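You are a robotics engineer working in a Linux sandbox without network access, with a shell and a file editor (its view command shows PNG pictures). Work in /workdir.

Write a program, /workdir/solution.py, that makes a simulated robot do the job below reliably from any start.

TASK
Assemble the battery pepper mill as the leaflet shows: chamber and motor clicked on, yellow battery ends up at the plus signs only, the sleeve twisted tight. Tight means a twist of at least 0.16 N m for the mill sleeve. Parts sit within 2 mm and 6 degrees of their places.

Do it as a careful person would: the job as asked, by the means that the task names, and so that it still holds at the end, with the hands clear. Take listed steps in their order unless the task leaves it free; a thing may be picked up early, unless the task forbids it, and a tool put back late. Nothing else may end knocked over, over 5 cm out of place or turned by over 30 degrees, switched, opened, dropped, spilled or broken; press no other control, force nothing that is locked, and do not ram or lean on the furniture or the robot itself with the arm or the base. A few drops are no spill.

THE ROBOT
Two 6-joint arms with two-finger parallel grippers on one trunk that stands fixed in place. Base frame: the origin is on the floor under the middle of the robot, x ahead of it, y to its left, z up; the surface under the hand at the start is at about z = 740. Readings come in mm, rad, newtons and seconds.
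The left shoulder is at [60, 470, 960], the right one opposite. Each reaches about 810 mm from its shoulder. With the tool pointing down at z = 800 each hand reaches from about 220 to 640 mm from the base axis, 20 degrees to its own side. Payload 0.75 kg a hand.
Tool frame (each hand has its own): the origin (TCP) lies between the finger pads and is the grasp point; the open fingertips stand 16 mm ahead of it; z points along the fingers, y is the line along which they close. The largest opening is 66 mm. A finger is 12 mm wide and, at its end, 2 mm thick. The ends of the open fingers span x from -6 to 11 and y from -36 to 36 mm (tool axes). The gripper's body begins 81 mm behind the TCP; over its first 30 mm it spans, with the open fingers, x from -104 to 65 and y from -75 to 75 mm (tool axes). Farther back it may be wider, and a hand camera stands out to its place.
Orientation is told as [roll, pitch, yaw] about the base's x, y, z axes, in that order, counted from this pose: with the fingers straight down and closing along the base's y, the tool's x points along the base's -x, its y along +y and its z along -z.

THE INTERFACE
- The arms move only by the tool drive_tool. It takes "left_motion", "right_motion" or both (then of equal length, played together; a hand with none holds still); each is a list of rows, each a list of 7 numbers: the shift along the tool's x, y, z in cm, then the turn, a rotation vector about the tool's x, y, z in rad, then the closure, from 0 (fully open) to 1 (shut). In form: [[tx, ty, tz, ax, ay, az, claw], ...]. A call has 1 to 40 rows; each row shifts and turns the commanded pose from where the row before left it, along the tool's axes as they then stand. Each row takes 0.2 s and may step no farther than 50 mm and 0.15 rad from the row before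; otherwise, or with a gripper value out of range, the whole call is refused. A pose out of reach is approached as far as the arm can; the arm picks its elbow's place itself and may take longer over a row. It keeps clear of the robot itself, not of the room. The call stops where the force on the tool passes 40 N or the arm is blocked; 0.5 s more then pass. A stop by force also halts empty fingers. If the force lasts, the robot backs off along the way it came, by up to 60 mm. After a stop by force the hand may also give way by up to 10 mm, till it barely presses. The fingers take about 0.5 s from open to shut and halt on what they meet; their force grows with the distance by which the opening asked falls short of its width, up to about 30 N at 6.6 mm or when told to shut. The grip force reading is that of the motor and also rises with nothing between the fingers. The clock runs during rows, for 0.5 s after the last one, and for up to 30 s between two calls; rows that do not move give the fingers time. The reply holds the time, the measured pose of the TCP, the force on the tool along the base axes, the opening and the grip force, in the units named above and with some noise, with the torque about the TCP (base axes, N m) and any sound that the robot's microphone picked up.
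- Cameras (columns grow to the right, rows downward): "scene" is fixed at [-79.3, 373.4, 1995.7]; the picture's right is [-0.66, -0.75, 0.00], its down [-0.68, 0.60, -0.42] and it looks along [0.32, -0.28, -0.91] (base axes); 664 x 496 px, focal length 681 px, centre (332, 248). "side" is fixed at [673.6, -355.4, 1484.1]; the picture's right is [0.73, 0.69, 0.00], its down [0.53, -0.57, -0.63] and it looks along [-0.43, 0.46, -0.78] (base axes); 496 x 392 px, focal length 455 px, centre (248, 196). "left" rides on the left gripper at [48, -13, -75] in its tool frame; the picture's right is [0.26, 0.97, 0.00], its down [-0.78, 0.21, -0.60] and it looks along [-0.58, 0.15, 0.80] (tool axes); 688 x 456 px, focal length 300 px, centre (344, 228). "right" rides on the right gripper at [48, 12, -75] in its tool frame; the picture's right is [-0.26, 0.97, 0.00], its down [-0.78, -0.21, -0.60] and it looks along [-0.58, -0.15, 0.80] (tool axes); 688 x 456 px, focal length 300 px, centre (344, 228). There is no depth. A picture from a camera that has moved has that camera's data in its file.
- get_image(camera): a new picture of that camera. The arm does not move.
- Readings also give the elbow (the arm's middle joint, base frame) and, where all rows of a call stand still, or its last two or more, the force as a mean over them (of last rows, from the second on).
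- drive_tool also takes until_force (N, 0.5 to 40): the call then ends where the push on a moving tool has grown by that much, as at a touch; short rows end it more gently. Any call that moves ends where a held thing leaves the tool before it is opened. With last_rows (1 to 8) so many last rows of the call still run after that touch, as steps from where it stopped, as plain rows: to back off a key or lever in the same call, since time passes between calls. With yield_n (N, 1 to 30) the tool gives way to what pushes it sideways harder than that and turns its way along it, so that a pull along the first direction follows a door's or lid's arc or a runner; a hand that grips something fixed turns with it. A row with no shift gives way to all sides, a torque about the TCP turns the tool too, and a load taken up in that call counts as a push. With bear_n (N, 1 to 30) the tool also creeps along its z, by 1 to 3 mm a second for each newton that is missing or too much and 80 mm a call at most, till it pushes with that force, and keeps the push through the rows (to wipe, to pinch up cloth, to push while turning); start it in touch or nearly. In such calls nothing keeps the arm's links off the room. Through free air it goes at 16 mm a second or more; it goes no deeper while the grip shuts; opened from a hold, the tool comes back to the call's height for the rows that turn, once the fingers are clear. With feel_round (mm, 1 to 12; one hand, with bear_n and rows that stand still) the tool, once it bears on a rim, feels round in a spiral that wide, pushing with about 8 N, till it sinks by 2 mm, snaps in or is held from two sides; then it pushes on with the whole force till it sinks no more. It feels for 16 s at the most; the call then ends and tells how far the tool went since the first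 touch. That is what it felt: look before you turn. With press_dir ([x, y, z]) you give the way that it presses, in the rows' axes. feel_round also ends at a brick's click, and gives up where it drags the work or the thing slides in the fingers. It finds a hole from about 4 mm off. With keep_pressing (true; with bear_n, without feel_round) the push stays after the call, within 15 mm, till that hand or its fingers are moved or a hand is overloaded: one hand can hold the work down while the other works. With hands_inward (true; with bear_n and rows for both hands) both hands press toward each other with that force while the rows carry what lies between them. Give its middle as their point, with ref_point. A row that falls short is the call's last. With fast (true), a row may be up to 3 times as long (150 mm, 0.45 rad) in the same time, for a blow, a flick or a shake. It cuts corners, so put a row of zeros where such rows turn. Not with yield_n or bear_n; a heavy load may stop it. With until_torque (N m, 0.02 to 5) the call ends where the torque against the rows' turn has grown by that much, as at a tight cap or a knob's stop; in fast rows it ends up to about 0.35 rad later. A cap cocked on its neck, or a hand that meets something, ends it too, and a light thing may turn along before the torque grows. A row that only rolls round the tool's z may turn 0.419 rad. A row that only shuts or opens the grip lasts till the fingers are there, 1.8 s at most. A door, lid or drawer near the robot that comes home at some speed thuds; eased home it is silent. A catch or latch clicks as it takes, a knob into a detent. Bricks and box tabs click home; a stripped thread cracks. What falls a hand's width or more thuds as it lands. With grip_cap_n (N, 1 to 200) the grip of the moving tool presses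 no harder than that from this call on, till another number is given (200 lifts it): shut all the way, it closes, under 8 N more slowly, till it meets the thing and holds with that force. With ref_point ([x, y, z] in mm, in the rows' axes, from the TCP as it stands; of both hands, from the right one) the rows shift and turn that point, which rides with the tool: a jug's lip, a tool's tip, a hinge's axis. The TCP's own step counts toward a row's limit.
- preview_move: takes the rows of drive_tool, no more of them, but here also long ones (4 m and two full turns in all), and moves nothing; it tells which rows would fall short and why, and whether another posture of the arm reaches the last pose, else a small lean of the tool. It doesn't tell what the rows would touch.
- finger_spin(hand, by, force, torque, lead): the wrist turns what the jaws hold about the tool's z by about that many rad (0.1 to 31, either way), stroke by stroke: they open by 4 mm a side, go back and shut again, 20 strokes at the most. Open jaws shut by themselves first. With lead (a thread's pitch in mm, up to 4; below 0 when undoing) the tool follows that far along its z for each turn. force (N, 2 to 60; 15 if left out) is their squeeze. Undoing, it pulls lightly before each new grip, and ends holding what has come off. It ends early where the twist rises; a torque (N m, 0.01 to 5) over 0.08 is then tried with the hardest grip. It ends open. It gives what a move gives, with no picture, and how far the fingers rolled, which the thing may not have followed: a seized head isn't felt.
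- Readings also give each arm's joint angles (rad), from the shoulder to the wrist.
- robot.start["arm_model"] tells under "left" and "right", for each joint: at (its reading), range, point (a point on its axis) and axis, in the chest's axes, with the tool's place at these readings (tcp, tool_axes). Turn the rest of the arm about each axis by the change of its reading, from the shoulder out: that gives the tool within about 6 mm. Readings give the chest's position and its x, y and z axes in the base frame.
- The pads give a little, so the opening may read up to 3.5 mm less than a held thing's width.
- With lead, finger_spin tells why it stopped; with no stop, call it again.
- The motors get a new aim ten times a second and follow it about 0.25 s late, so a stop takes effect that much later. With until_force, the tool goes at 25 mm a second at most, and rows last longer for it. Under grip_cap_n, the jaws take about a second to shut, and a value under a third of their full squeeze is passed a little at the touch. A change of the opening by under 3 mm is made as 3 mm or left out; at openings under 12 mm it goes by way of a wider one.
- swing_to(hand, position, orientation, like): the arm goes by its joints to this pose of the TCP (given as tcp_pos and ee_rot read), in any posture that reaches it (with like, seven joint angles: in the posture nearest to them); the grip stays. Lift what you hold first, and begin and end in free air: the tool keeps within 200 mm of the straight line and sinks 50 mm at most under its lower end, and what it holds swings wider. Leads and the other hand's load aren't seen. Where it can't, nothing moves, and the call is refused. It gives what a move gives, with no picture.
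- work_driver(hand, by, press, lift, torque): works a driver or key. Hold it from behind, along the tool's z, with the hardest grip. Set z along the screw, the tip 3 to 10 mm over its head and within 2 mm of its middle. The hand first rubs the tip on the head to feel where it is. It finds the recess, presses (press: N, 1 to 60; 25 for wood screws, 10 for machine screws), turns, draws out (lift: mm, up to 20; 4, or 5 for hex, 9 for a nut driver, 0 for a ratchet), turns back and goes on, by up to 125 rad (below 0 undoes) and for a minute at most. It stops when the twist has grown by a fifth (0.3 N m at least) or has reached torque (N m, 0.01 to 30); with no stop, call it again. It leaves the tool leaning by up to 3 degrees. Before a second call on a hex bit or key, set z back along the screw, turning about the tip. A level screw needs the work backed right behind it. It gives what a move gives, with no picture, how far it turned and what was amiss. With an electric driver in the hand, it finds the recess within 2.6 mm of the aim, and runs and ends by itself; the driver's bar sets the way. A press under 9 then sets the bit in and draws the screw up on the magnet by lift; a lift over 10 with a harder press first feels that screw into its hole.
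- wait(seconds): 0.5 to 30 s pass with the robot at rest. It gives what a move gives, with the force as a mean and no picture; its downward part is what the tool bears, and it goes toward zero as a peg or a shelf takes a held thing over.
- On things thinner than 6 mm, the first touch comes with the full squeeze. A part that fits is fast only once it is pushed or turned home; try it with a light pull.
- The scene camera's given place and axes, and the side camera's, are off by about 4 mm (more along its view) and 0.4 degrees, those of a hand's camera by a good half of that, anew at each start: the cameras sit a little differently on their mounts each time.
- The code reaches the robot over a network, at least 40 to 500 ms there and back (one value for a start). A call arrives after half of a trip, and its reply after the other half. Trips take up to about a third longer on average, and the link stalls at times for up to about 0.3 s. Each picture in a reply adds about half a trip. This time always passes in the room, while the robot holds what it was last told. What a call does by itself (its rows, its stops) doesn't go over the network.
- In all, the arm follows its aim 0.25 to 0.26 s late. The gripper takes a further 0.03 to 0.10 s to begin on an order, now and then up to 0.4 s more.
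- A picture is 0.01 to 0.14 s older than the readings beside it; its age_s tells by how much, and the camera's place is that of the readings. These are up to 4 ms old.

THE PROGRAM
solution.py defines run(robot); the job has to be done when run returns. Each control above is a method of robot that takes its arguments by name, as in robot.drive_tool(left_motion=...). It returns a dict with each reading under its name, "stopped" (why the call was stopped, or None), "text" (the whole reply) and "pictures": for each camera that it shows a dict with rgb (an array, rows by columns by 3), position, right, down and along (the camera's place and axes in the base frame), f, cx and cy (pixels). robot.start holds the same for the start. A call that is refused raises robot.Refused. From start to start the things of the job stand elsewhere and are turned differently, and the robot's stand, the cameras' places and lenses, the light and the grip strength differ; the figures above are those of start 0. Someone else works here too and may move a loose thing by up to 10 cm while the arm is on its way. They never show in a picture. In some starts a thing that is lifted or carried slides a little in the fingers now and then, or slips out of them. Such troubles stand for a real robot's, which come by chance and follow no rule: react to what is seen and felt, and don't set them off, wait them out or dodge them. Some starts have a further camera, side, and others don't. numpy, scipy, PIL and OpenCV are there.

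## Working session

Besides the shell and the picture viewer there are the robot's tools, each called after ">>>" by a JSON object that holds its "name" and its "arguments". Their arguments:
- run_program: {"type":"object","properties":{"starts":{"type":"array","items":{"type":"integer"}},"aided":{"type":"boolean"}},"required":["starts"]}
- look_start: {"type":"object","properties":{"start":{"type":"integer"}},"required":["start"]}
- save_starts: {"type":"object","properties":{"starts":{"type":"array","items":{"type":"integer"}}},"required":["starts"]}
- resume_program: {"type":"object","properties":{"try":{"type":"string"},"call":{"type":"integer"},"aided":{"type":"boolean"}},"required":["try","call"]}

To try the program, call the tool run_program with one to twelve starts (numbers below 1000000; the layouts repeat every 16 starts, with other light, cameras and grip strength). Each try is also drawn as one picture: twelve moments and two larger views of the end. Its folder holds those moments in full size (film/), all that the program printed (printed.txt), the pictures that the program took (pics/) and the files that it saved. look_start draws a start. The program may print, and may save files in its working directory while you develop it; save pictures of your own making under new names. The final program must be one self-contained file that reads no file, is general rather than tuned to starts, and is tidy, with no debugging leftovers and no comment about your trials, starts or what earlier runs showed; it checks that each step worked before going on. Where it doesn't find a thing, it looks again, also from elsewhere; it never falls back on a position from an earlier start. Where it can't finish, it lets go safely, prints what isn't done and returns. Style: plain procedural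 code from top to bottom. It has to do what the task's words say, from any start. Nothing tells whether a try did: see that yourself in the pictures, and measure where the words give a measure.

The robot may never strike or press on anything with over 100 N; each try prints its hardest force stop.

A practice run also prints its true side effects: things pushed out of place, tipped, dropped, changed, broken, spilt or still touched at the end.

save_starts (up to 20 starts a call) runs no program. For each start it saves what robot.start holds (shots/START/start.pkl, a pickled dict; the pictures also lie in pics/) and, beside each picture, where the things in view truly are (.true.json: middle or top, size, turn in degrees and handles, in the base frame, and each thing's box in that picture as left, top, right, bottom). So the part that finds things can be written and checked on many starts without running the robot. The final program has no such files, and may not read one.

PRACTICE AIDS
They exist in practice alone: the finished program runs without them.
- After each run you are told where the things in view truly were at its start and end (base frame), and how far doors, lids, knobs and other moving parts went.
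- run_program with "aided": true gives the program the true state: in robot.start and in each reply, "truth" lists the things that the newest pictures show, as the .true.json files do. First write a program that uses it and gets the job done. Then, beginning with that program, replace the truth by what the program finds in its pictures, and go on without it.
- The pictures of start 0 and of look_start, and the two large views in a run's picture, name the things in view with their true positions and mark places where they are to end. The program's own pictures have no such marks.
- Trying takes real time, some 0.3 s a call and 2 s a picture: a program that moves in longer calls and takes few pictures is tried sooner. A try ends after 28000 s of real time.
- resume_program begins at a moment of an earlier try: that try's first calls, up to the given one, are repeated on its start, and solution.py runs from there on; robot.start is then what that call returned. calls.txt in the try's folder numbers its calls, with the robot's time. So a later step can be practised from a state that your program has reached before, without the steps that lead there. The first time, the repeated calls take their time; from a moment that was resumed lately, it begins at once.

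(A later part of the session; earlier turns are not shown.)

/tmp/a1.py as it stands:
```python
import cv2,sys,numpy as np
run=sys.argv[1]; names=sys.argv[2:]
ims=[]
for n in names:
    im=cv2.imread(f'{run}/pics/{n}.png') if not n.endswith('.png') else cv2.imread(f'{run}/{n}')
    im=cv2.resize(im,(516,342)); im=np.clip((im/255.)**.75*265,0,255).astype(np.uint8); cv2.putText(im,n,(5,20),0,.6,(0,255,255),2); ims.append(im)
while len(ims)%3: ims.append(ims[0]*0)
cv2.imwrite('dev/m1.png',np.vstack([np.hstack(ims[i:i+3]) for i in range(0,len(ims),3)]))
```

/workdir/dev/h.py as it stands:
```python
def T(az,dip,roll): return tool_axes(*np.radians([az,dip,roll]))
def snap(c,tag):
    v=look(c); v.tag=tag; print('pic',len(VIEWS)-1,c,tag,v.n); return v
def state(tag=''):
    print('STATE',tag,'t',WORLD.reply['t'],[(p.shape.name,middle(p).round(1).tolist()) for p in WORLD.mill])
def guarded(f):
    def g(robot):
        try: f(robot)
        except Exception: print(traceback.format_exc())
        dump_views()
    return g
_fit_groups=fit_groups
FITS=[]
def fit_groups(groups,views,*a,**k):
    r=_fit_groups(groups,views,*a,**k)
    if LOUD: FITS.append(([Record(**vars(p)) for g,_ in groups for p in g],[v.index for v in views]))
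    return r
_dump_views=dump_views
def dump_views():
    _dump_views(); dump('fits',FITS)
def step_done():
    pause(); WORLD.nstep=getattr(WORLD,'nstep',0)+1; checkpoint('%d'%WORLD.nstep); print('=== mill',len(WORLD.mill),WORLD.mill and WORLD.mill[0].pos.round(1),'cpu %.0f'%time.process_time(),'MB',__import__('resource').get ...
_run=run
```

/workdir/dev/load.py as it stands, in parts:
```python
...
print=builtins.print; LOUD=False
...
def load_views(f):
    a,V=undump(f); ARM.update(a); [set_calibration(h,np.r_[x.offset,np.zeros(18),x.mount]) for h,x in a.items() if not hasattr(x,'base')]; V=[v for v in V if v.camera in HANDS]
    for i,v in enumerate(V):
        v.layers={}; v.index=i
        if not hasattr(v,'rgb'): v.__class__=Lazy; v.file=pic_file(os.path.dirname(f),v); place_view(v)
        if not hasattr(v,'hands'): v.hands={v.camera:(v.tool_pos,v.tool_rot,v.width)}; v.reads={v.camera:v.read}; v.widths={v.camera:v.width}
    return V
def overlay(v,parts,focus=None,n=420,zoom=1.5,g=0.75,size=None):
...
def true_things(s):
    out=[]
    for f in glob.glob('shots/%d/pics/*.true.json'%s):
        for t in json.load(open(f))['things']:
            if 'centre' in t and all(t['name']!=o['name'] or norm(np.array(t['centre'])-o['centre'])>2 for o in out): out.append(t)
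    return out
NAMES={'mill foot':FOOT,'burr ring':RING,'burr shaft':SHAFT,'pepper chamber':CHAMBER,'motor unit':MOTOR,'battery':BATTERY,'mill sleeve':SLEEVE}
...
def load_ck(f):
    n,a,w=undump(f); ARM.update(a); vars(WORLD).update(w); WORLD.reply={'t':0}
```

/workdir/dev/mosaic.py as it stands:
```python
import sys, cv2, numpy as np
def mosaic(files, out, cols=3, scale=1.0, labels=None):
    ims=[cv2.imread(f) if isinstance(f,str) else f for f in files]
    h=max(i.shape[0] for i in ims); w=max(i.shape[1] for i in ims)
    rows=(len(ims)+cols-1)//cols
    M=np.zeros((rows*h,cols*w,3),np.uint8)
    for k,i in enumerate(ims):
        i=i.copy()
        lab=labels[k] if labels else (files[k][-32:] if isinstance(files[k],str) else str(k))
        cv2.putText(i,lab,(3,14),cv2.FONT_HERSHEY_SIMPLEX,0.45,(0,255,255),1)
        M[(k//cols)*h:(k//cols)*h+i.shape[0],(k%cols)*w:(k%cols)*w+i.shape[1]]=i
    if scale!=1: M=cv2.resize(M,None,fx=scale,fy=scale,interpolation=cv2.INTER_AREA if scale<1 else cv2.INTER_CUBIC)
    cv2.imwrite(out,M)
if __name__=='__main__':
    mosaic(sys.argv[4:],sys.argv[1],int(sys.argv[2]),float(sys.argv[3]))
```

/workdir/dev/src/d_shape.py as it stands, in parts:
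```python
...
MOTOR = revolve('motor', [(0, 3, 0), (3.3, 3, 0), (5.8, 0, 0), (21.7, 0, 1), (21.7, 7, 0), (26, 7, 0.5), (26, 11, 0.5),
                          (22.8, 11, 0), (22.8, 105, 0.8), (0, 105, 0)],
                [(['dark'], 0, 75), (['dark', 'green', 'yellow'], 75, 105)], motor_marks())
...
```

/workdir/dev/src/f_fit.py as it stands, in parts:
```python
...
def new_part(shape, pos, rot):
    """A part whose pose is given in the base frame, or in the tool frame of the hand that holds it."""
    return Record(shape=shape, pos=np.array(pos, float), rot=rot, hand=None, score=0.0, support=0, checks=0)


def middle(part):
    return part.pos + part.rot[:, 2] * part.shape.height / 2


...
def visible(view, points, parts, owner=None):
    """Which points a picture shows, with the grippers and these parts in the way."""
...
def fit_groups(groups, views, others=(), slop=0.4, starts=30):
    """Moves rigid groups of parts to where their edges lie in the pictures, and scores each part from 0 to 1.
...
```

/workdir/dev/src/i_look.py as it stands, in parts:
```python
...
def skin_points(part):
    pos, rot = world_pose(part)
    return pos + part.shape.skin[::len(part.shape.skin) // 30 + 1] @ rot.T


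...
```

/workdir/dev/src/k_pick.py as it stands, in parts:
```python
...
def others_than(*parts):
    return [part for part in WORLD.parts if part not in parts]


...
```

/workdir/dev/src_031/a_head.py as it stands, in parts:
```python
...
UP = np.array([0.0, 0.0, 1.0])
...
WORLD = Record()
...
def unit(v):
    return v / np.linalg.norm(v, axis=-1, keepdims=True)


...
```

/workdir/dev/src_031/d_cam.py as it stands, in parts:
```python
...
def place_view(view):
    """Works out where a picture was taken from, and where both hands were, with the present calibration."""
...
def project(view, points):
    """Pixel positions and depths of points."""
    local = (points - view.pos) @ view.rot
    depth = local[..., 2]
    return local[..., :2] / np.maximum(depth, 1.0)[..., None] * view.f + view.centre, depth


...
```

View /workdir/dev/m1.png

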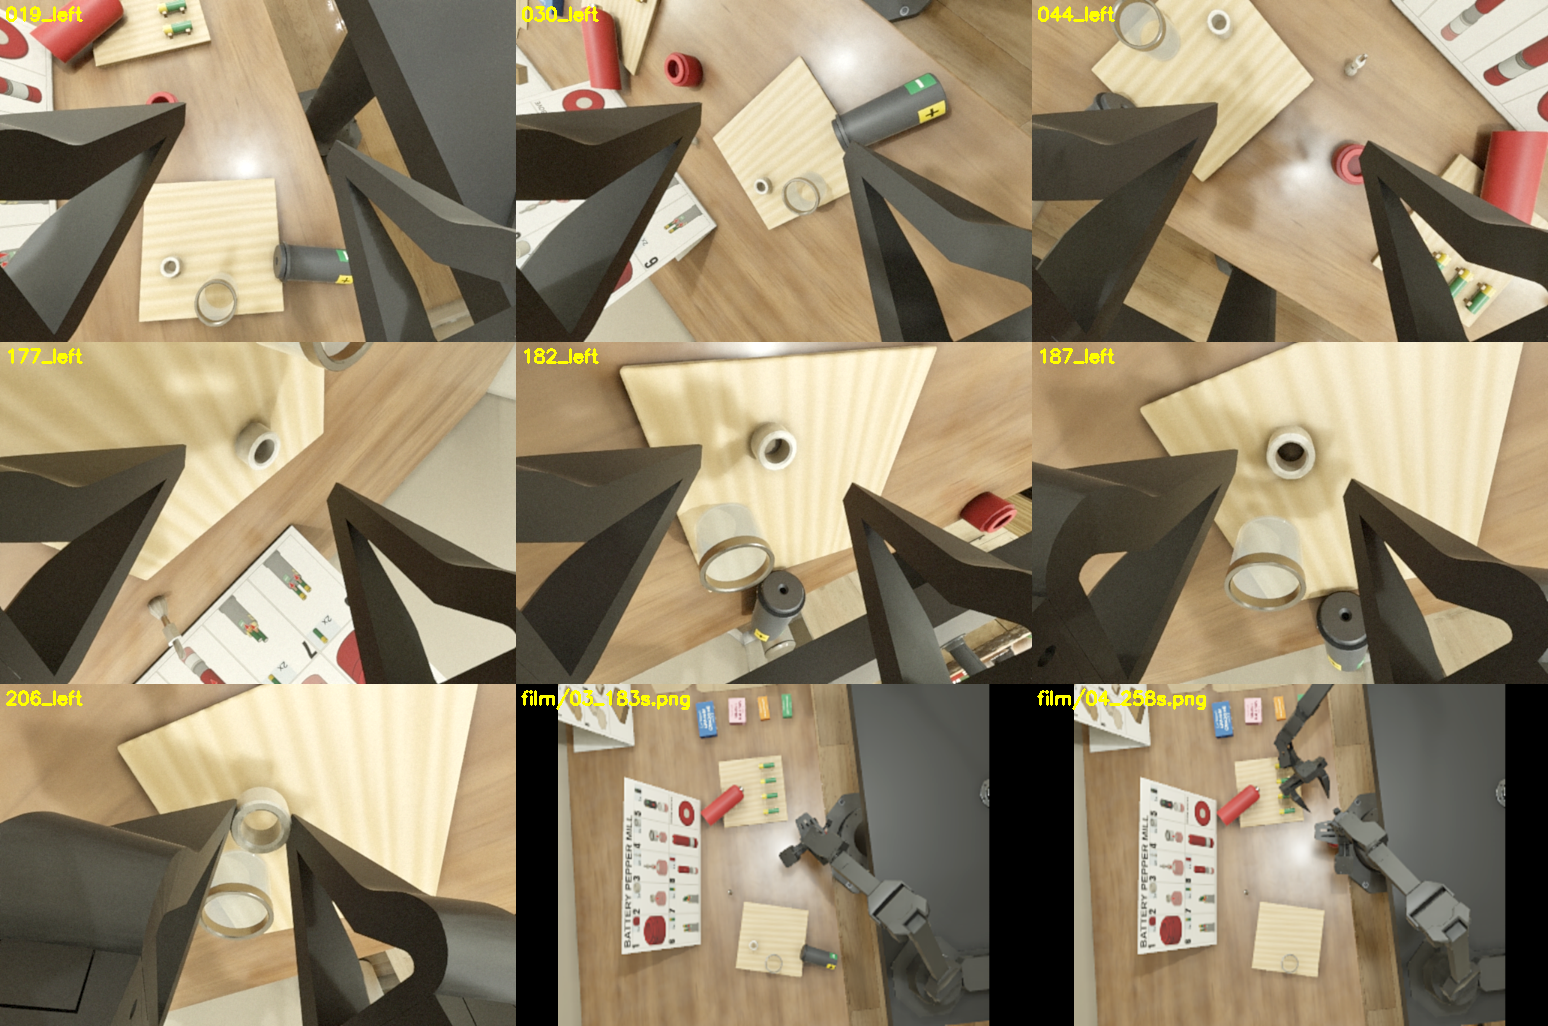

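```bash
cd /workdir && cat > /tmp/a2.py <<'E'
exec(open('dev/load.py').read())
run='runs/036_start180'
V=load_views(run+'/views.pkl')
load_ck(run+'/ck_1.pkl')
m=[p for p in WORLD.parts if p.shape is MOTOR][0]
print(m.pos,m.rot[:,2],middle(m))
ims=[]
for v in V[:42]:
    place_view(v)
    f=os.path.basename(v.file)
    pts=skin_points(m); c,d=project(v,pts)
    if (d>0).all() and ((c[:,0]>0)&(c[:,0]<688)&(c[:,1]>0)&(c[:,1]<456)).mean()>.4 and visible(v,pts,[]).mean()>.2:
        t=new_part(MOTOR,m.pos,m.rot)
        best=None
        for s in (-30,-20,-10,0,10,20,30,40):
            t=new_part(MOTOR,m.pos+s*unit(np.cross(UP,m.rot[:,2])),m.rot)
            fit_groups([([t],np.array([5,5,.5,.01,.01,.1]))],[v],others_than(m),starts=100)
            if not best or t.score*t.support**.5>best.score*best.support**.5: best=t
        print(f,(middle(best)-middle(m)).round(1),round(best.score,2),best.support, best.rot[:,2].round(2))
        ims.append(overlay(v,[m],n=300,zoom=2))
mosaic(ims,'dev/m1.png',5)
E
python3 /tmp/a2.py; grep -h "examine motor\|found motor" runs/03[3-6]_start{20,116,180}/log.txt | cut -c1-200; ls -d runs/03[3-5]*
```

```text
[405.75 377.28 774.02] [-0.92  0.37 -0.12] [357.31 396.47 767.57]
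006_left.png [ 0.3  0.7 -0. ] 0.48 99 [-0.92  0.36 -0.12]
009_left.png [ 0.2  0.2 -0. ] 0.39 85 [-0.92  0.37 -0.12]
012_left.png [-0.1 -0.1 -0.1] 0.43 128 [-0.92  0.37 -0.12]
016_left.png [ 0.  -0.1 -0. ] 0.52 199 [-0.92  0.36 -0.12]
019_left.png [-0.2  0.1 -0.1] 0.44 151 [-0.92  0.37 -0.12]
023_left.png [ 0.  -0.3 -0.1] 0.53 167 [-0.92  0.37 -0.12]
030_left.png [-0.  0. -0.] 0.68 151 [-0.92  0.37 -0.12]
037_left.png [-0.1 -0.2  0. ] 0.62 103 [-0.92  0.37 -0.12]
041_left.png [-0.8 -0.8  0.1] 0.42 104 [-0.93  0.36 -0.12]
182_left.png [-2.6 -0.4 -0.2] 0.43 188 [-0.92  0.38 -0.13]
187_left.png [-3.2  0.1 -0.1] 0.49 127 [-0.92  0.37 -0.13]
210_left.png [ -8.6 -18.4   0. ] 0.01 73 [-0.92  0.37 -0.12]
214_right.png [-14.3 -37.2   0. ] 0.01 94 [-0.92  0.37 -0.12]
216_left.png [-10.1 -27.4   0. ] 0.01 75 [-0.92  0.37 -0.12]
226_right.png [-14.6 -36.9   0. ] 0.01 98 [-0.92  0.37 -0.12]
DEV found motor [([357.0, 396.0, 768.0], 0.63)]
DEV examine motor [(0.02, 545, 98), (0.01, 536, 86)] [-2.   0.9  0.5] [355.3 397.3 768.1]
DEV found motor [([156.0, 118.0, 764.0], 0.18), ([145.0, -157.0, 769.0], 0.14)]
DEV found motor [([100.0, -325.0, 769.0], 0.14), ([115.0, 217.0, 793.0], 0.12)]
DEV found motor [([147.0, -147.0, 768.0], 0.16), ([149.0, 165.0, 770.0], 0.14)]
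DEV found motor [([147.0, -92.0, 769.0], 0.13), ([141.0, -196.0, 768.0], 0.13)]
DEV found motor [([146.0, 149.0, 771.0], 0.19), ([146.0, 213.0, 770.0], 0.16)]
DEV found motor [([161.0, -208.0, 768.0], 0.12), ([137.0, -184.0, 764.0], 0.1)]
DEV found motor [([144.0, 151.0, 767.0], 0.21), ([112.0, 81.0, 793.0], 0.11)]
DEV found motor [([145.0, 134.0, 766.0], 0.14), ([152.0, 238.0, 794.0], 0.13)]
DEV found motor [([147.0, 133.0, 771.0], 0.21), ([126.0, -401.0, 790.0], 0.11)]
DEV found motor [([151.0, 158.0, 772.0], 0.17), ([151.0, 120.0, 770.0], 0.13)]
runs/033_start113
runs/033_start114
runs/033_start117
runs/033_start119
runs/034_start129
runs/034_start131
runs/034_start137
runs/034_start138
runs/034_start140
runs/034_start143
runs/035_start145
runs/035_start147
runs/035_start153
runs/035_start154
runs/035_start156
runs/035_start159
runs/035_start160
runs/035_start162grep: runs/03[3-6]_start20/log.txt: No such file or directory
grep: runs/03[3-6]_start116/log.txt: No such file or directory
```

View /workdir/dev/m1.png

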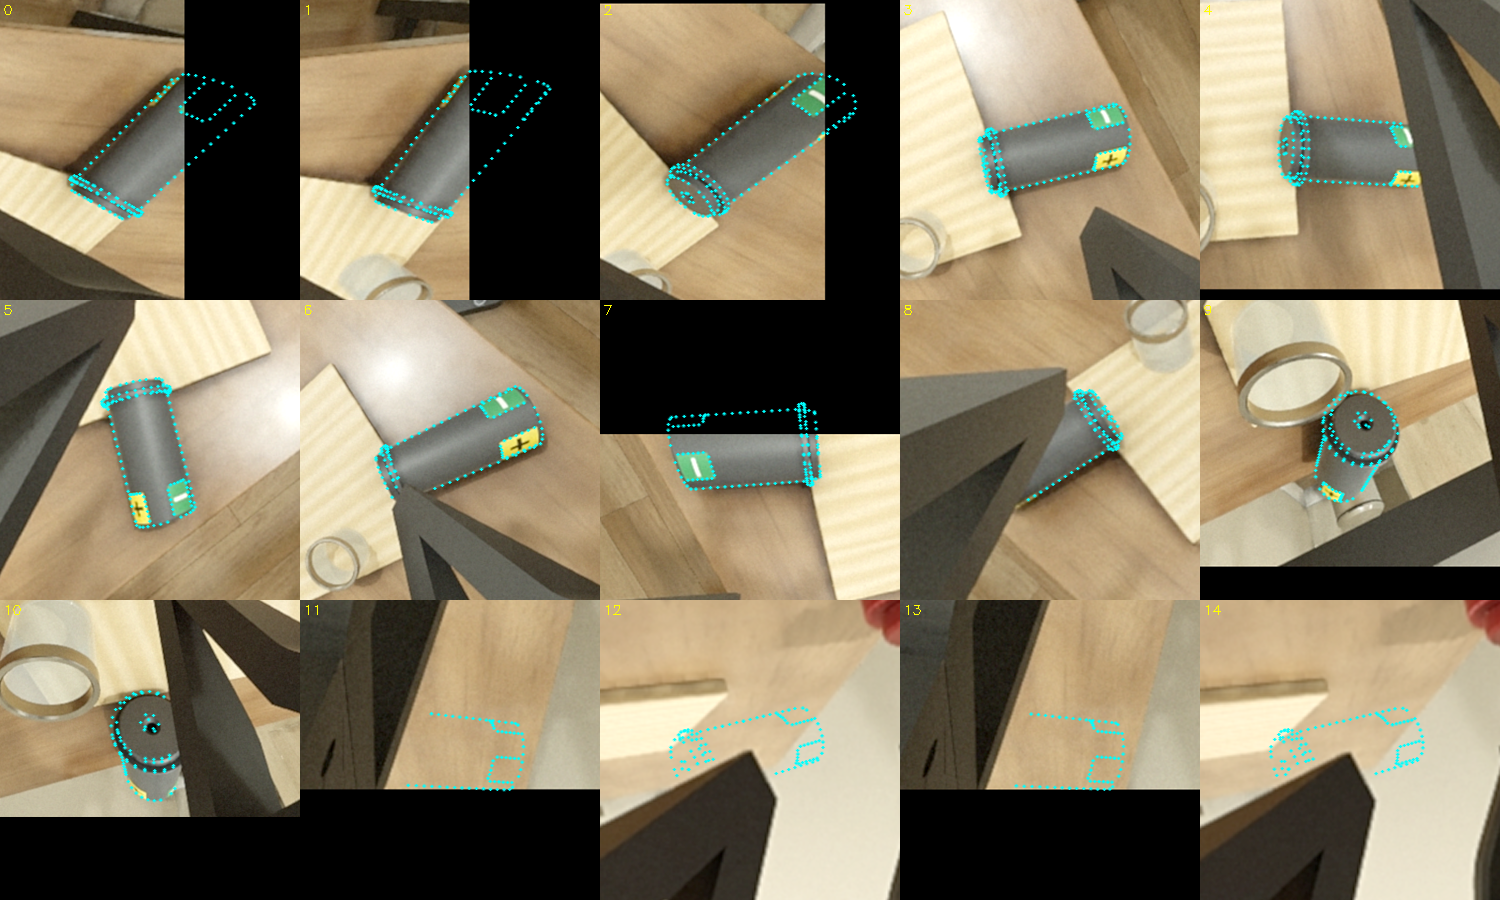

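```bash
cd /workdir && cat > /tmp/a3.py <<'E'
exec(open('dev/load.py').read())
for s in list(range(16))+[20,123460]:
    print(s,[(t['name'],t['tilt'],t['centre']) for t in true_things(s) if t['name'] in NAMES and t['name']!='battery' and t['tilt']!=0], [t['tilt'] for t in true_things(s) if t['name']=='battery'])
E
python3 /tmp/a3.py; ls -d runs/*_start{4,20,116}; for d in runs/*_start{20,116}; do echo $d; tail -2 $d/calls.txt; grep -h -i "thud\|motor" $d/log.txt | head -5 | cut -c1-200; done
```

```text
0 [('motor unit', 92, [269.0, 162.0, 764.0]), ('mill sleeve', 90, [430.0, -88.0, 776.0])] [90, 90, 90, 90]
1 [('motor unit', 92, [507.0, 246.0, 764.0]), ('mill sleeve', 90, [491.0, -4.0, 776.0])] [90, 90, 90, 90]
2 [('motor unit', 92, [349.0, 230.0, 774.0]), ('mill sleeve', 90, [469.0, -198.0, 776.0])] [90, 90, 90, 90]
3 [('motor unit', 92, [602.0, 432.0, 764.0]), ('mill sleeve', 98, [567.0, -41.0, 773.0])] [90, 90, 90, 90]
4 [('motor unit', 98, [358.0, 396.0, 770.0]), ('mill sleeve', 90, [597.0, -70.0, 776.0])] [90, 90, 90, 90]
5 [('pepper chamber', 19, [562.0, 257.0, 769.0]), ('motor unit', 92, [367.0, 404.0, 764.0]), ('mill sleeve', 90, [528.0, -158.0, 776.0])] [90, 90, 90, 90]
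6 [('burr ring', 32, [453.0, 443.0, 753.0]), ('motor unit', 98, [371.0, 208.0, 770.0]), ('mill sleeve', 90, [453.0, -123.0, 776.0])] [90, 90, 90, 90]
7 [('burr ring', 29, [302.0, 98.0, 753.0]), ('pepper chamber', 20, [524.0, 139.0, 769.0]), ('motor unit', 92, [344.0, 286.0, 764.0]), ('mill sleeve', 89, [497.0, -252.0, 775.0])] [90, 90, 90, 90]
8 [('pepper chamber', 13, [522.0, 234.0, 767.0]), ('motor unit', 98, [510.0, 329.0, 770.0]), ('mill sleeve', 90, [490.0, -125.0, 776.0])] [90, 90, 90, 90]
9 [('motor unit', 98, [324.0, 216.0, 770.0]), ('mill sleeve', 90, [583.0, -188.0, 766.0])] [90, 90, 90, 90]
10 [('motor unit', 90, [366.0, 434.0, 772.0]), ('mill sleeve', 90, [395.0, -54.0, 776.0])] [90, 90, 90, 90]
11 [('motor unit', 93, [473.0, 429.0, 774.0]), ('mill sleeve', 90, [502.0, -153.0, 776.0])] [90, 90, 90, 90]
12 [('burr shaft', 93, [271.0, 333.0, 747.0]), ('motor unit', 92, [481.0, 8.0, 764.0]), ('mill sleeve', 90, [513.0, -111.0, 776.0])] [90, 90, 90, 90]
13 [('burr ring', 33, [418.0, 371.0, 753.0]), ('motor unit', 92, [319.0, 127.0, 764.0]), ('mill sleeve', 90, [528.0, -138.0, 776.0])] [90, 90, 90, 90]
14 [('motor unit', 92, [329.0, 90.0, 764.0]), ('mill sleeve', 90, [441.0, -208.0, 776.0])] [90, 90, 90, 90]
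15 [('burr ring', 31, [350.0, 362.0, 753.0]), ('motor unit', 92, [332.0, 237.0, 764.0])] [90, 90, 90, 90]
20 [('motor unit', 98, [358.0, 396.0, 770.0]), ('mill sleeve', 90, [597.0, -70.0, 776.0])] [90, 90, 90, 90]
123460 [('motor unit', 98, [358.0, 396.0, 770.0]), ('mill sleeve', 90, [597.0, -70.0, 776.0])] [90, 90, 90, 90]
runs/009_start20
runs/031_start116
runs/009_start20
55 71.0 s drive_tool
56 92.6 s wait
runs/031_start116
293 321.0 s wait
294 325.6 s drive_tool
DEV fit [('motor', 0.49, 1103)] [[-2.7, 1.6, -0.4, -1.9, -0.9, 7.6]] [ 0.  -0.  -0.  -0.1 -0.  -0.1  0.1  0.1 -0.  -0.1  0.1 -0.   0.   0. ]
DEV fit [('motor', 0.55, 1076)] [[-0.1, -0.0, 0.1, 1.5, -0.6, 0.4]] [ 0.   0.  -0.  -0.1 -0.1 -0.2  0.1  0.1 -0.  -0.1  0.  -0.   0.1  0. ]
DEV fit [('motor', 0.27, 1052)] [[-0.4, 0.2, -0.4, 0.7, 0.4, 0.6]] [ 0.  -0.  -0.1 -0.  -0.  -0.1  0.   0.  -0.  -0.1  0.   0.   0.   0. ]
DEV fit [('motor', 0.27, 1082)] [[1.6, -0.5, 0.0, -0.4, 1.1, 0.2]] [ 0.  -0.1  0.1 -0.1 -0.  -0.1 -0.   0.1 -0.1  0.  -0.  -0.   0.1 -0. ]
DEV fit [('motor', 0.31, 1097)] [[-5.2, 2.1, -0.8, -0.8, 0.6, 0.0]] [ 0.1 -0.   0.  -0.1  0.   0.   0.   0.1 -0.1 -0.1  0.  -0.   0.   0. ]ls: cannot access 'runs/*_start4': No such file or directory
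```

```bash
cd /workdir && for s in 182 184 153 137 138 186 154 147; do d=$(ls -d runs/03[3-6]_start$s); echo "== $s L$((s%16))"; grep -h "locate motor 1 2\|examine motor\|found motor\|found sleeve\|examine sleeve" $d/log.txt | sed -E 's/np\.(float|int)(32|64)//g' | head -5 | cut -c1-170; done; ls runs/031_start116/film; grep -h "heard\|thud" runs/031_start116/log.txt | head; python3 /tmp/a1.py runs/031_start116 $(cd runs/031_start116; ls film/*.png | tail -6)
```

```text
== 182 L6
DEV found sleeve [([458.0, -118.0, 774.0], 0.76)]
DEV found motor [([372.0, 213.0, 769.0], 0.63)]
DEV locate motor 1 2 0.43 0.28 0.32 0.43 0.43 0.43 0.43 best 0.43 [-2.8  0.5  0.4] 0.2
DEV examine motor [(0.47, 627, 98), (0.24, 702, 83)] [ 0.1  0.  -0.1] [369.5 213.4 768.8]
DEV examine sleeve [(0.56, 457, 88), (0.4, 426, 91)] [-0.2 -0.2 -0.7] [ 459.1 -111.5  773.8]
== 184 L8
DEV found sleeve [([489.0, -128.0, 774.0], 0.76)]
DEV found motor [([511.0, 326.0, 767.0], 0.56)]
DEV locate motor 1 2 0.03 0.02 0.02 0.02 0.02 0.02 0.03 best 0.49 [0. 0. 0.] 0.0
DEV examine motor [(0.02, 580, 96), (0.02, 711, 85)] [-0.4 -0.5  0.4] [510.5 325.9 767.9]
DEV found motor [([576.0, 307.0, 763.0], 0.57)]
== 153 L9
DEV found sleeve [([584.0, -182.0, 765.0], 0.76)]
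DEV found motor [([321.0, 220.0, 769.0], 0.62)]
DEV locate motor 1 2 0.45 0.45 0.45 0.45 0.45 0.45 0.26 best 0.45 [ 0.1 -0.3  0.4] 0.2
DEV examine motor [(0.45, 603, 98), (0.22, 668, 83)] [ 0. -0.  0.] [320.8 219.3 769.2]
DEV examine sleeve [(0.62, 474, 90), (0.37, 454, 90)] [-0.1  0.2  0.1] [ 583.6 -181.8  766.1]
== 137 L9
DEV found sleeve [([584.0, -183.0, 765.0], 0.68)]
DEV found motor [([321.0, 220.0, 768.0], 0.59)]
DEV locate motor 1 2 0.42 0.42 0.42 0.42 0.42 0.42 0.42 [-0.1 -0.   0.5]
DEV examine motor [(0.42, 611, 98), (0.22, 578, 83)] [ 0.1 -0.2 -0.1] [321.  219.9 768.6]
== 138 L10
DEV found sleeve [([400.0, -55.0, 775.0], 0.77)]
DEV found motor [([375.0, 434.0, 771.0], 0.61)]
DEV locate motor 1 2 0.47 0.47 0.33 0.47 0.47 0.47 0.47 [ 0.6 -0.6  0.3]
DEV examine motor [(0.48, 541, 89), (0.24, 552, 92)] [-0.   0.   0.1] [375.8 433.9 771.2]
== 186 L10
DEV found sleeve [([400.0, -54.0, 775.0], 0.83)]
DEV found motor [([376.0, 434.0, 771.0], 0.65)]
DEV locate motor 1 2 0.48 0.48 0.48 0.48 0.48 0.47 0.48 best 0.48 [-0.2 -0.4  0.4] 0.3
DEV examine motor [(0.48, 661, 90), (0.23, 670, 91)] [-0.  0. -0.] [375.7 434.1 771.2]
DEV examine sleeve [(0.51, 384, 90), (0.31, 479, 89)] [-0.2 -0.3 -0.3] [400.9 -61.4 775.7]
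== 154 L10
DEV found sleeve [([400.0, -54.0, 774.0], 0.76)]
DEV found motor [([375.0, 435.0, 771.0], 0.64)]
DEV locate motor 1 2 0.44 0.43 0.43 0.43 0.24 0.43 0.44 best 0.44 [ 0.1 -0.7 -0.1] 0.5
DEV examine motor [(0.45, 589, 90), (0.23, 640, 90)] [ 0.2 -0.1  0.1] [375.5 434.1 771. ]
DEV examine sleeve [(0.55, 385, 90), (0.34, 419, 90)] [-0.1  0.   0. ] [399.4 -58.6 774.9]
== 147 L3
DEV found sleeve [([570.0, -36.0, 771.0], 0.74)]
DEV found motor [([601.0, 438.0, 763.0], 0.56)]
DEV locate motor 1 2 0.41 0.41 0.39 0.40 0.40 0.41 0.40 best 0.41 [ 0.  -0.4  1.4] 0.2
DEV examine motor [(0.43, 703, 92), (0.22, 705, 88)] [ 0.1 -0.1  0. ] [601.4 437.2 764.4]
DEV examine sleeve [(0.45, 425, 98), (0.32, 377, 81)] [-0.4 -0.1  0.1] [568.7 -36.9 772.5]
00_0s.png
01_17s.png
02_37s.png
03_55s.png
04_73s.png
05_91s.png
06_147s.png
07_173s.png
08_204s.png
09_240s.png
10_281s.png
11_326s.png
```

View /workdir/dev/m1.png

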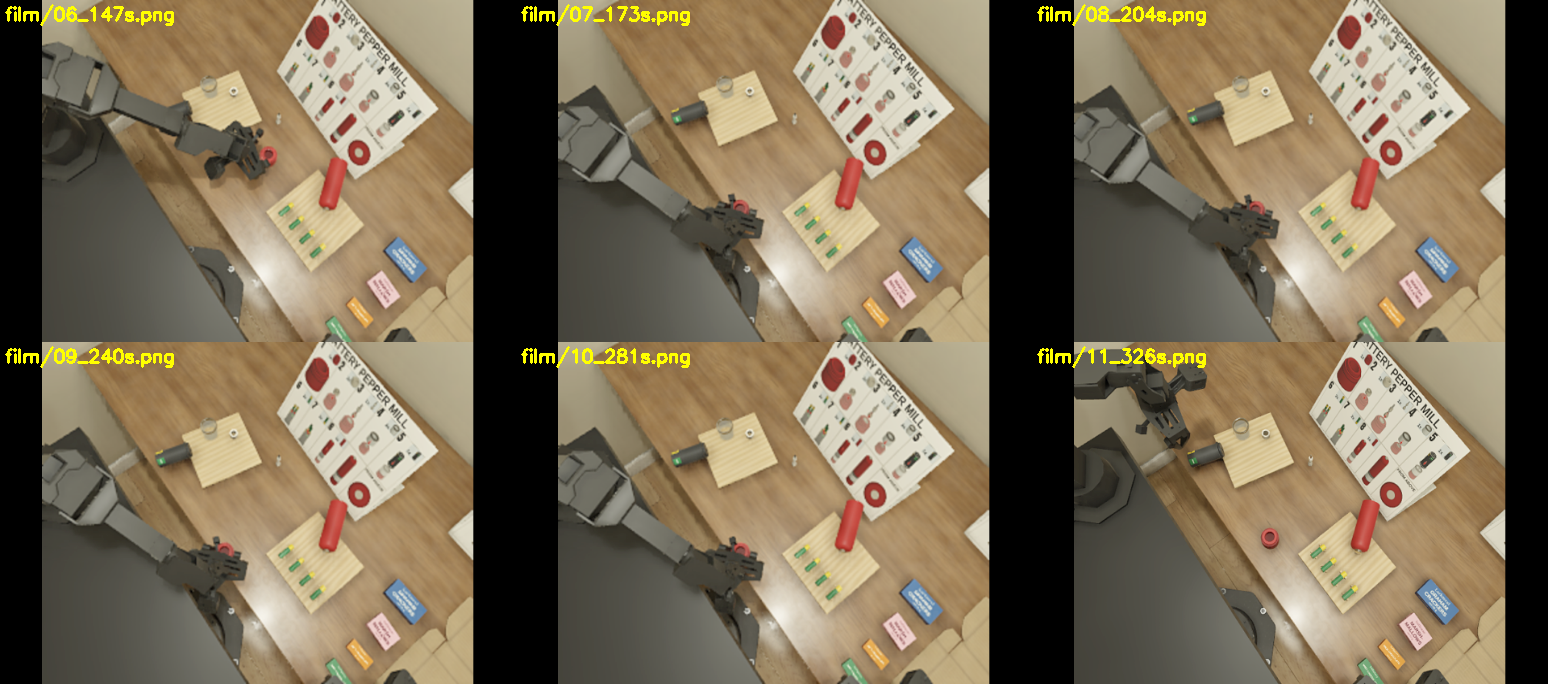

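```bash
cd /workdir && cat dev/src/z_dev.py; cat dev/build.py dev/full.py; cp solution.py /tmp/sol_keep.py; cat > solution.py <<'E'
def run(robot):
    out=[]
    for i in range(30):
        r=robot.get_image(camera='scene')
        t=r['truth']; t=t if isinstance(t,list) else t.get('things',t)
        out.append((round(r.get('t',0),1) if 't' in r else None,[(x['centre'],x['yaw'],x['tilt']) for x in t if x['name'] in('motor unit','grinder parts board')]))
        w=robot.wait(seconds=4 if i<10 else 20)
        if i%2==0: print(w['t'],out[-1][1],[l for l in w['text'].splitlines() if l.startswith('heard')])
E
```

```text
# ---------------------------------------------------------------- dev helpers
import pickle, time, base64, zlib
np.set_printoptions(precision=2, suppress=True, linewidth=200)
import builtins, traceback
def print(*a, **k):
    with open('log.txt', 'a') as f: builtins.print(*a, file=f)
class Spy:
    def __init__(self, robot, n=0):
        self.robot = robot; self.start = robot.start; self.Refused = robot.Refused; self.n = n; self.truth = robot.start.get('truth')
    def __getattr__(self, name):
        def call(**kw):
            r = getattr(self.robot, name)(**kw); self.n += 1
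            if name == 'get_image' and r.get('truth'): self.truth = r['truth']
            if name != 'get_image':
                std = ('stops so far', 't:', 'left_', 'right_', 'chest', 'left joints', 'right joints', 'truth')
                extra = [l for l in r['text'].split('\n') if not l.startswith(std)]
                if extra: print('   #%d %s %s: %s' % (self.n, name, {k: v for k, v in kw.items() if 'motion' not in k}, ' | '.join(extra)[:600]))
            return r
        return call
VIEWS = []
def slim(v):
    return Record(**{k: x for k, x in vars(v).items() if k in ('camera','f','centre','pos','rot','given_pos','given_rot','reads','widths','hands','tag','n')}, layers={})
def checkpoint(name):
    w = {k: v for k, v in vars(WORLD).items() if k not in ('robot', 'reply', 'views')}
    dump('ck_' + name, (WORLD.robot.n, ARM, w)); print('CHECKPOINT', name, 'call', WORLD.robot.n, 't', WORLD.reply['t'])
def restore(robot, blob):
    n, arms, w = undump(zlib.decompress(base64.b64decode(blob)))
    ARM.update(arms); vars(WORLD).update(w); vars(WORLD).setdefault('detours',0); WORLD.robot = Spy(robot, n); WORLD.sounds = ''
    take_readings(robot.start if 't' in robot.start else WORLD.robot.wait(seconds=0.5))
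_look = look
def look(camera):
    v = _look(camera); v.n = WORLD.robot.n; v.index = len(VIEWS); VIEWS.append(slim(v)); return v
def dump_views(name='views'):
    dump(name, (ARM, VIEWS))

class Pk(pickle.Pickler):
    def persistent_id(self,o):
        if o is Record: return 'Record'
        if isinstance(o,Record) and hasattr(o,'field'): return 'S'+o.name
class Unpk(pickle.Unpickler):
    def persistent_load(self,k):
        return Record if k=='Record' else {s.name:s for s in (FOOT,RING,SHAFT,CHAMBER,MOTOR,BATTERY,SLEEVE)}[k[1:]]
    def find_class(self,m,n):
        return Record if n=='SimpleNamespace' else super().find_class(m,n)
def dump(name,obj):
    with open(name+'.pkl','wb') as f: Pk(f).dump(obj)
def undump(f):
    import io
    return Unpk(open(f,'rb') if isinstance(f,str) else io.BytesIO(f)).load()
LOUD=True
TRACE=[]
def rel(tag):
    if WORLD.robot.truth:
        T={t['name']:t for t in WORLD.robot.truth}
        if 'motor unit' not in T or 'mill sleeve' not in T: look(HOLDER); T={t['name']:t for t in WORLD.robot.truth}
        print('DEV rel',tag,[(k[-6:],T[k]['yaw'],T[k]['centre'][2]) for k in ('pepper chamber','motor unit','mill sleeve') if k in T], (T['motor unit']['yaw']-T['mill sleeve']['yaw'])%360 if 'motor unit' in T and 'mill sleeve' in T else None)
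import sys,glob,base64,zlib,os
# usage: build.py experiment.py [checkpoint.pkl]   |   build.py final
src=''.join(open(f).read() for f in sorted(glob.glob('dev/src/[a-y]_*.py')))
if sys.argv[1]=='final':
    src=''.join(l for l in src.splitlines(True) if not l.rstrip().endswith('# DEV'))
else:
    src+=open('dev/src/z_dev.py').read()
    if len(sys.argv)>2: src+='BLOB=%r\n'%base64.b64encode(zlib.compress(open(sys.argv[2],'rb').read())).decode()
    src+=open('dev/h.py').read()+open(sys.argv[1]).read()
compile(src,'solution.py','exec')
open('solution.py','w').write(src.rstrip()+'\n')
@guarded
def run(robot):
    global LOUD; LOUD=2
    if 'BLOB' in globals():
        restore(robot,BLOB); work()
    else: _run(Spy(robot))
    builtins.print(left_to_do())
```

>>> {"name": "resume_program", "arguments": {"try": "036_start180", "call": 162, "aided": true}}

```text
start 180: the program ran to its end; ended at 689 s after 60 calls; force stops 0; side effects: none; picture: runs/037_start180/film.png
truly, at the start (base frame, mm): mill foot middle [507.0, 113.0, 760.0], turned -80.0 degrees; burr ring middle [548.0, 344.0, 758.0], turned 60.0 degrees; burr shaft middle [604.0, 186.0, 769.0], turned -69.0 degrees; battery middle [455.0, -36.0, 757.0], turned -90.0 degrees; battery middle [455.0, -82.0, 757.0], turned -90.0 degrees; battery middle [455.0, -128.0, 757.0], turned -90.0 degrees; battery middle [455.0, -174.0, 757.0], turned -90.0 degrees; pepper chamber middle [493.0, 397.0, 772.0], turned -56.0 degrees; motor unit middle [358.0, 396.0, 770.0], turned 158.0 degrees; mill sleeve middle [597.0, -70.0, 776.0], turned -152.0 degrees; grinder parts board middle [490.0, 333.0, 745.0], turned -103.0 degrees; battery parts board middle [505.0, -105.0, 749.0], turned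 -90.0 degrees; leaflet middle [788.0, 107.0, 873.0], turned -95.0 degrees; mint chocolate middle [370.0, -355.0, 748.0], turned -93.0 degrees
truly, at the end (base frame, mm): mill foot middle [315.0, 60.0, 760.0], turned -170.0 degrees; burr ring middle [548.0, 344.0, 758.0], turned 60.0 degrees; burr shaft middle [604.0, 186.0, 769.0], turned -69.0 degrees; battery middle [455.0, -36.0, 757.0], turned -90.0 degrees; battery middle [455.0, -82.0, 757.0], turned -90.0 degrees; battery middle [455.0, -128.0, 757.0], turned -90.0 degrees; battery middle [455.0, -174.0, 757.0], turned -90.0 degrees; pepper chamber middle [493.0, 397.0, 772.0], turned -56.0 degrees; motor unit middle [358.0, 396.0, 770.0], turned 158.0 degrees; mill sleeve middle [597.0, -70.0, 776.0], turned -152.0 degrees; grinder parts board middle [490.0, 333.0, 745.0], turned -103.0 degrees; mint chocolate middle [370.0, -355.0, 748.0], turned -93.0 degrees; milk chocolate middle [445.0, -355.0, 748.0], turned -87.0 degrees; brown pizza box left front ear middle [409.0, -452.0, 741.0], turned to -0.0 degrees (shut 90.0, open 0.0); leaflet middle [788.0, 107.0, 873.0], turned -95.0 degrees; marshmallow pack middle [530.0, -352.0, 752.0], turned -94.0 degrees
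truly, parts that move: brown pizza box left front ear turns from 90 (shut) to 0 (open) degrees: -0 at the start, -0 to -0 on the way, -0 at the end; brown pizza box inner wall turns from 90 (shut) to 0 (open) degrees: 0 at the start, 0 to 0 on the way, 0 at the end; brown pizza box wall top turns from 90 (shut) to 0 (open) degrees: -0 at the start, -0 to -0 on the way, -0 at the end; brown pizza box left side turns from 90 (shut) to 0 (open) degrees: 0 at the start, 0 to 0 on the way, 0 at the end; brown pizza box front wall turns from 90 (shut) to 0 (open) degrees: -0 at the start, -0 to -0 on the way, -0 at the end
233.4 [([358.0, 396.0, 770.0], 158.0, 98), ([490.0, 333.0, 745.0], -103.0, 0)] []
242.8 [([358.0, 396.0, 770.0], 158.0, 98), ([490.0, 333.0, 745.0], -103.0, 0)] []
252.1 [([358.0, 396.0, 770.0], 158.0, 98), ([490.0, 333.0, 745.0], -103.0, 0)] []
261.4 [([358.0, 396.0, 770.0], 158.0, 98), ([490.0, 333.0, 745.0], -103.0, 0)] []
270.7 [([358.0, 396.0, 770.0], 158.0, 98), ([490.0, 333.0, 745.0], -103.0, 0)] []
296.0 [([358.0, 396.0, 770.0], 158.0, 98), ([490.0, 333.0, 745.0], -103.0, 0)] []
337.3 [([358.0, 396.0, 770.0], 158.0, 98), ([490.0, 333.0, 745.0], -103.0, 0)] []
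378.6 [([358.0, 396.0, 770.0], 158.0, 98), ([490.0, 333.0, 745.0], -103.0, 0)] []
419.9 [([358.0, 396.0, 770.0], 158.0, 98), ([490.0, 333.0, 745.0], -103.0, 0)] []
461.3 [([358.0, 396.0, 770.0], 158.0, 98), ([490.0, 333.0, 745.0], -103.0, 0)] []
502.6 [([358.0, 396.0, 770.0], 158.0, 98), ([490.0, 333.0, 745.0], -103.0, 0)] []
543.9 [([358.0, 396.0, 770.0], 158.0, 98), ([490.0, 333.0, 745.0], -103.0, 0)] []
585.2 [([358.0, 396.0, 770.0], 158.0, 98), ([490.0, 333.0, 745.0], -103.0, 0)] []
626.5 [([358.0, 396.0, 770.0], 158.0, 98), ([490.0, 333.0, 745.0], -103.0, 0)] []
667.8 [([358.0, 396.0, 770.0], 158.0, 98), ([490.0, 333.0, 745.0], -103.0, 0)] []
```

```bash
cd /workdir && cat > solution.py <<'E'
def run(robot):
    def show(tag,w=None):
        r=robot.get_image(camera='scene')
        t=r['truth']; t=t if isinstance(t,list) else t.get('things',t)
        r2=robot.get_image(camera='left')
        t=t+(r2['truth'] if isinstance(r2['truth'],list) else r2['truth']['things'])
        print(tag,w and w['t'],[(x['name'][:5],x['centre'],x['yaw'],x['tilt']) for x in t if x['name'] in('motor unit','grinder parts board','burr ring')],w and [l for l in w['text'].splitlines() if l.startswith('heard')], w and w['left_tcp_pos'], w and w['left_ft_force'])
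    show('start')
    w=robot.drive_tool(left_motion=[[0]*6+[1]],grip_cap_n=6); show('gentle',w)
    w=robot.drive_tool(left_motion=[[0]*6+[1]],grip_cap_n=200); show('hard',w)
    w=robot.wait(seconds=.5); show('wait',w)
    w=robot.drive_tool(left_motion=[[0,0,-1.1,0,0,0,1]]*4); show('lift',w)
    for i in range(3):
        w=robot.wait(seconds=1); show('wait',w)
E
```

```text
(no output)
```

>>> {"name": "resume_program", "arguments": {"try": "036_start180", "call": 173, "aided": true}}

```text
start 180: the program ran to its end; ended at 249 s after 23 calls; force stops 0; side effects: mill motor on the floor; mill ring is still touched; picture: runs/038_start180/film.png
truly, at the start (base frame, mm): mill foot middle [507.0, 113.0, 760.0], turned -80.0 degrees; burr ring middle [548.0, 344.0, 758.0], turned 60.0 degrees; burr shaft middle [604.0, 186.0, 769.0], turned -69.0 degrees; battery middle [455.0, -36.0, 757.0], turned -90.0 degrees; battery middle [455.0, -82.0, 757.0], turned -90.0 degrees; battery middle [455.0, -128.0, 757.0], turned -90.0 degrees; battery middle [455.0, -174.0, 757.0], turned -90.0 degrees; pepper chamber middle [493.0, 397.0, 772.0], turned -56.0 degrees; motor unit middle [358.0, 396.0, 770.0], turned 158.0 degrees; mill sleeve middle [597.0, -70.0, 776.0], turned -152.0 degrees; grinder parts board middle [490.0, 333.0, 745.0], turned -103.0 degrees; battery parts board middle [505.0, -105.0, 749.0], turned -90.0 degrees; leaflet middle [788.0, 107.0, 873.0], turned -95.0 degrees; mint chocolate middle [370.0, -355.0, 748.0], turned -93.0 degrees
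truly, at the end (base frame, mm): mill foot middle [315.0, 60.0, 760.0], turned -170.0 degrees; burr ring middle [539.0, 343.0, 782.0], turned 60.0 degrees; burr shaft middle [604.0, 186.0, 769.0], turned -69.0 degrees; battery middle [455.0, -36.0, 757.0], turned -90.0 degrees; battery middle [455.0, -82.0, 757.0], turned -90.0 degrees; battery middle [455.0, -128.0, 757.0], turned -90.0 degrees; battery middle [455.0, -174.0, 757.0], turned -90.0 degrees; pepper chamber middle [493.0, 397.0, 772.0], turned -56.0 degrees; motor unit middle [272.0, 466.0, 24.0], turned -139.0 degrees; mill sleeve middle [597.0, -70.0, 776.0], turned -152.0 degrees; grinder parts board middle [490.0, 333.0, 745.0], turned -103.0 degrees; mint chocolate middle [370.0, -355.0, 748.0], turned -93.0 degrees; milk chocolate middle [445.0, -355.0, 748.0], turned -87.0 degrees; brown pizza box left front ear middle [409.0, -452.0, 741.0], turned to -0.0 degrees (shut 90.0, open 0.0); leaflet middle [788.0, 107.0, 873.0], turned -95.0 degrees; marshmallow pack middle [530.0, -352.0, 752.0], turned -94.0 degrees
truly, parts that move: brown pizza box left front ear turns from 90 (shut) to 0 (open) degrees: -0 at the start, -0 to -0 on the way, -0 at the end
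0, 0), ('motor', [358.0, 396.0, 770.0], 158.0, 98), ('grind', [490.0, 333.0, 745.0], -103.0, 0), ('burr ', [548.0, 344.0, 758.0], 60.0, 0), ('motor', [358.0, 396.0, 770.0], 158.0, 98), ('grind', [490.0, 333.0, 745.0], -103.0, 0)] None None None
gentle 240.2 [('burr ', [548.0, 344.0, 758.0], 60.0, 0), ('motor', [358.0, 396.0, 770.0], 159.0, 98), ('grind', [490.0, 333.0, 745.0], -103.0, 0), ('burr ', [548.0, 344.0, 758.0], 60.0, 0), ('motor', [358.0, 396.0, 770.0], 159.0, 98), ('grind', [490.0, 333.0, 745.0], -103.0, 0)] [] [547.0, 342.8, 774.6] [-1.3, 0.4, 4.9]
hard 241.2 [('burr ', [548.0, 344.0, 758.0], 60.0, 0), ('motor', [358.0, 396.0, 770.0], 163.0, 98), ('grind', [490.0, 333.0, 745.0], -103.0, 0), ('burr ', [548.0, 344.0, 758.0], 60.0, 0), ('motor', [358.0, 396.0, 770.0], 164.0, 98), ('grind', [490.0, 333.0, 745.0], -103.0, 0)] [] [547.0, 342.8, 774.6] [-2.6, 1.7, 3.1]
wait 242.4 [('burr ', [548.0, 344.0, 758.0], 60.0, 0), ('motor', [331.0, 354.0, 764.0], -114.0, 92), ('grind', [490.0, 333.0, 745.0], -103.0, 0), ('burr ', [548.0, 344.0, 758.0], 60.0, 0), ('motor', [326.0, 342.0, 764.0], -113.0, 92), ('grind', [490.0, 333.0, 745.0], -103.0, 0)] [] [547.0, 342.8, 774.6] [-2.7, 1.5, 4.8]
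lift 244.0 [('burr ', [537.0, 344.0, 779.0], 60.0, 3), ('motor', [139.0, 195.0, 99.0], -27.0, 63), ('grind', [490.0, 333.0, 745.0], -103.0, 0), ('burr ', [537.0, 344.0, 779.0], 60.0, 3), ('motor', [121.0, 220.0, 67.0], -15.0, 57), ('grind', [490.0, 333.0, 745.0], -103.0, 0)] ['heard: thud'] [537.9, 343.0, 795.8] [1.7, -0.3, -6.2]
wait 245.8 [('burr ', [538.0, 343.0, 780.0], 60.0, 2), ('motor', [221.0, 434.0, 24.0], 31.0, 92), ('grind', [490.0, 333.0, 745.0], -103.0, 0), ('burr ', [538.0, 343.0, 780.0], 60.0, 2), ('motor', [227.0, 438.0, 24.0], 31.0, 92), ('grind', [490.0, 333.0, 745.0], -103.0, 0)] [] [538.2, 342.8, 796.8] [1.3, -0.6, -6.4]
wait 247.5 [('burr ', [538.0, 343.0, 781.0], 60.0, 2), ('motor', [272.0, 466.0, 24.0], -139.0, 92), ('grind', [490.0, 333.0, 745.0], -103.0, 0), ('burr ', [538.0, 343.0, 781.0], 60.0, 2), ('motor', [272.0, 466.0, 24.0], -139.0, 92), ('grind', [490.0, 333.0, 745.0], -103.0, 0)] [] [538.6, 342.5, 797.3] [2.5, -1.1, -6.2]
wait 249.3 [('burr ', [539.0, 343.0, 782.0], 60.0, 2), ('motor', [272.0, 466.0, 24.0], -139.0, 92), ('grind', [490.0, 333.0, 745.0], -103.0, 0), ('burr ', [539.0, 343.0, 782.0], 60.0, 2), ('motor', [272.0, 466.0, 24.0], -139.0, 92), ('grind', [490.0, 333.0, 745.0], -103.0, 0)] [] [539.0, 342.4, 798.4] [2.5, -0.8, -5.9]
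```

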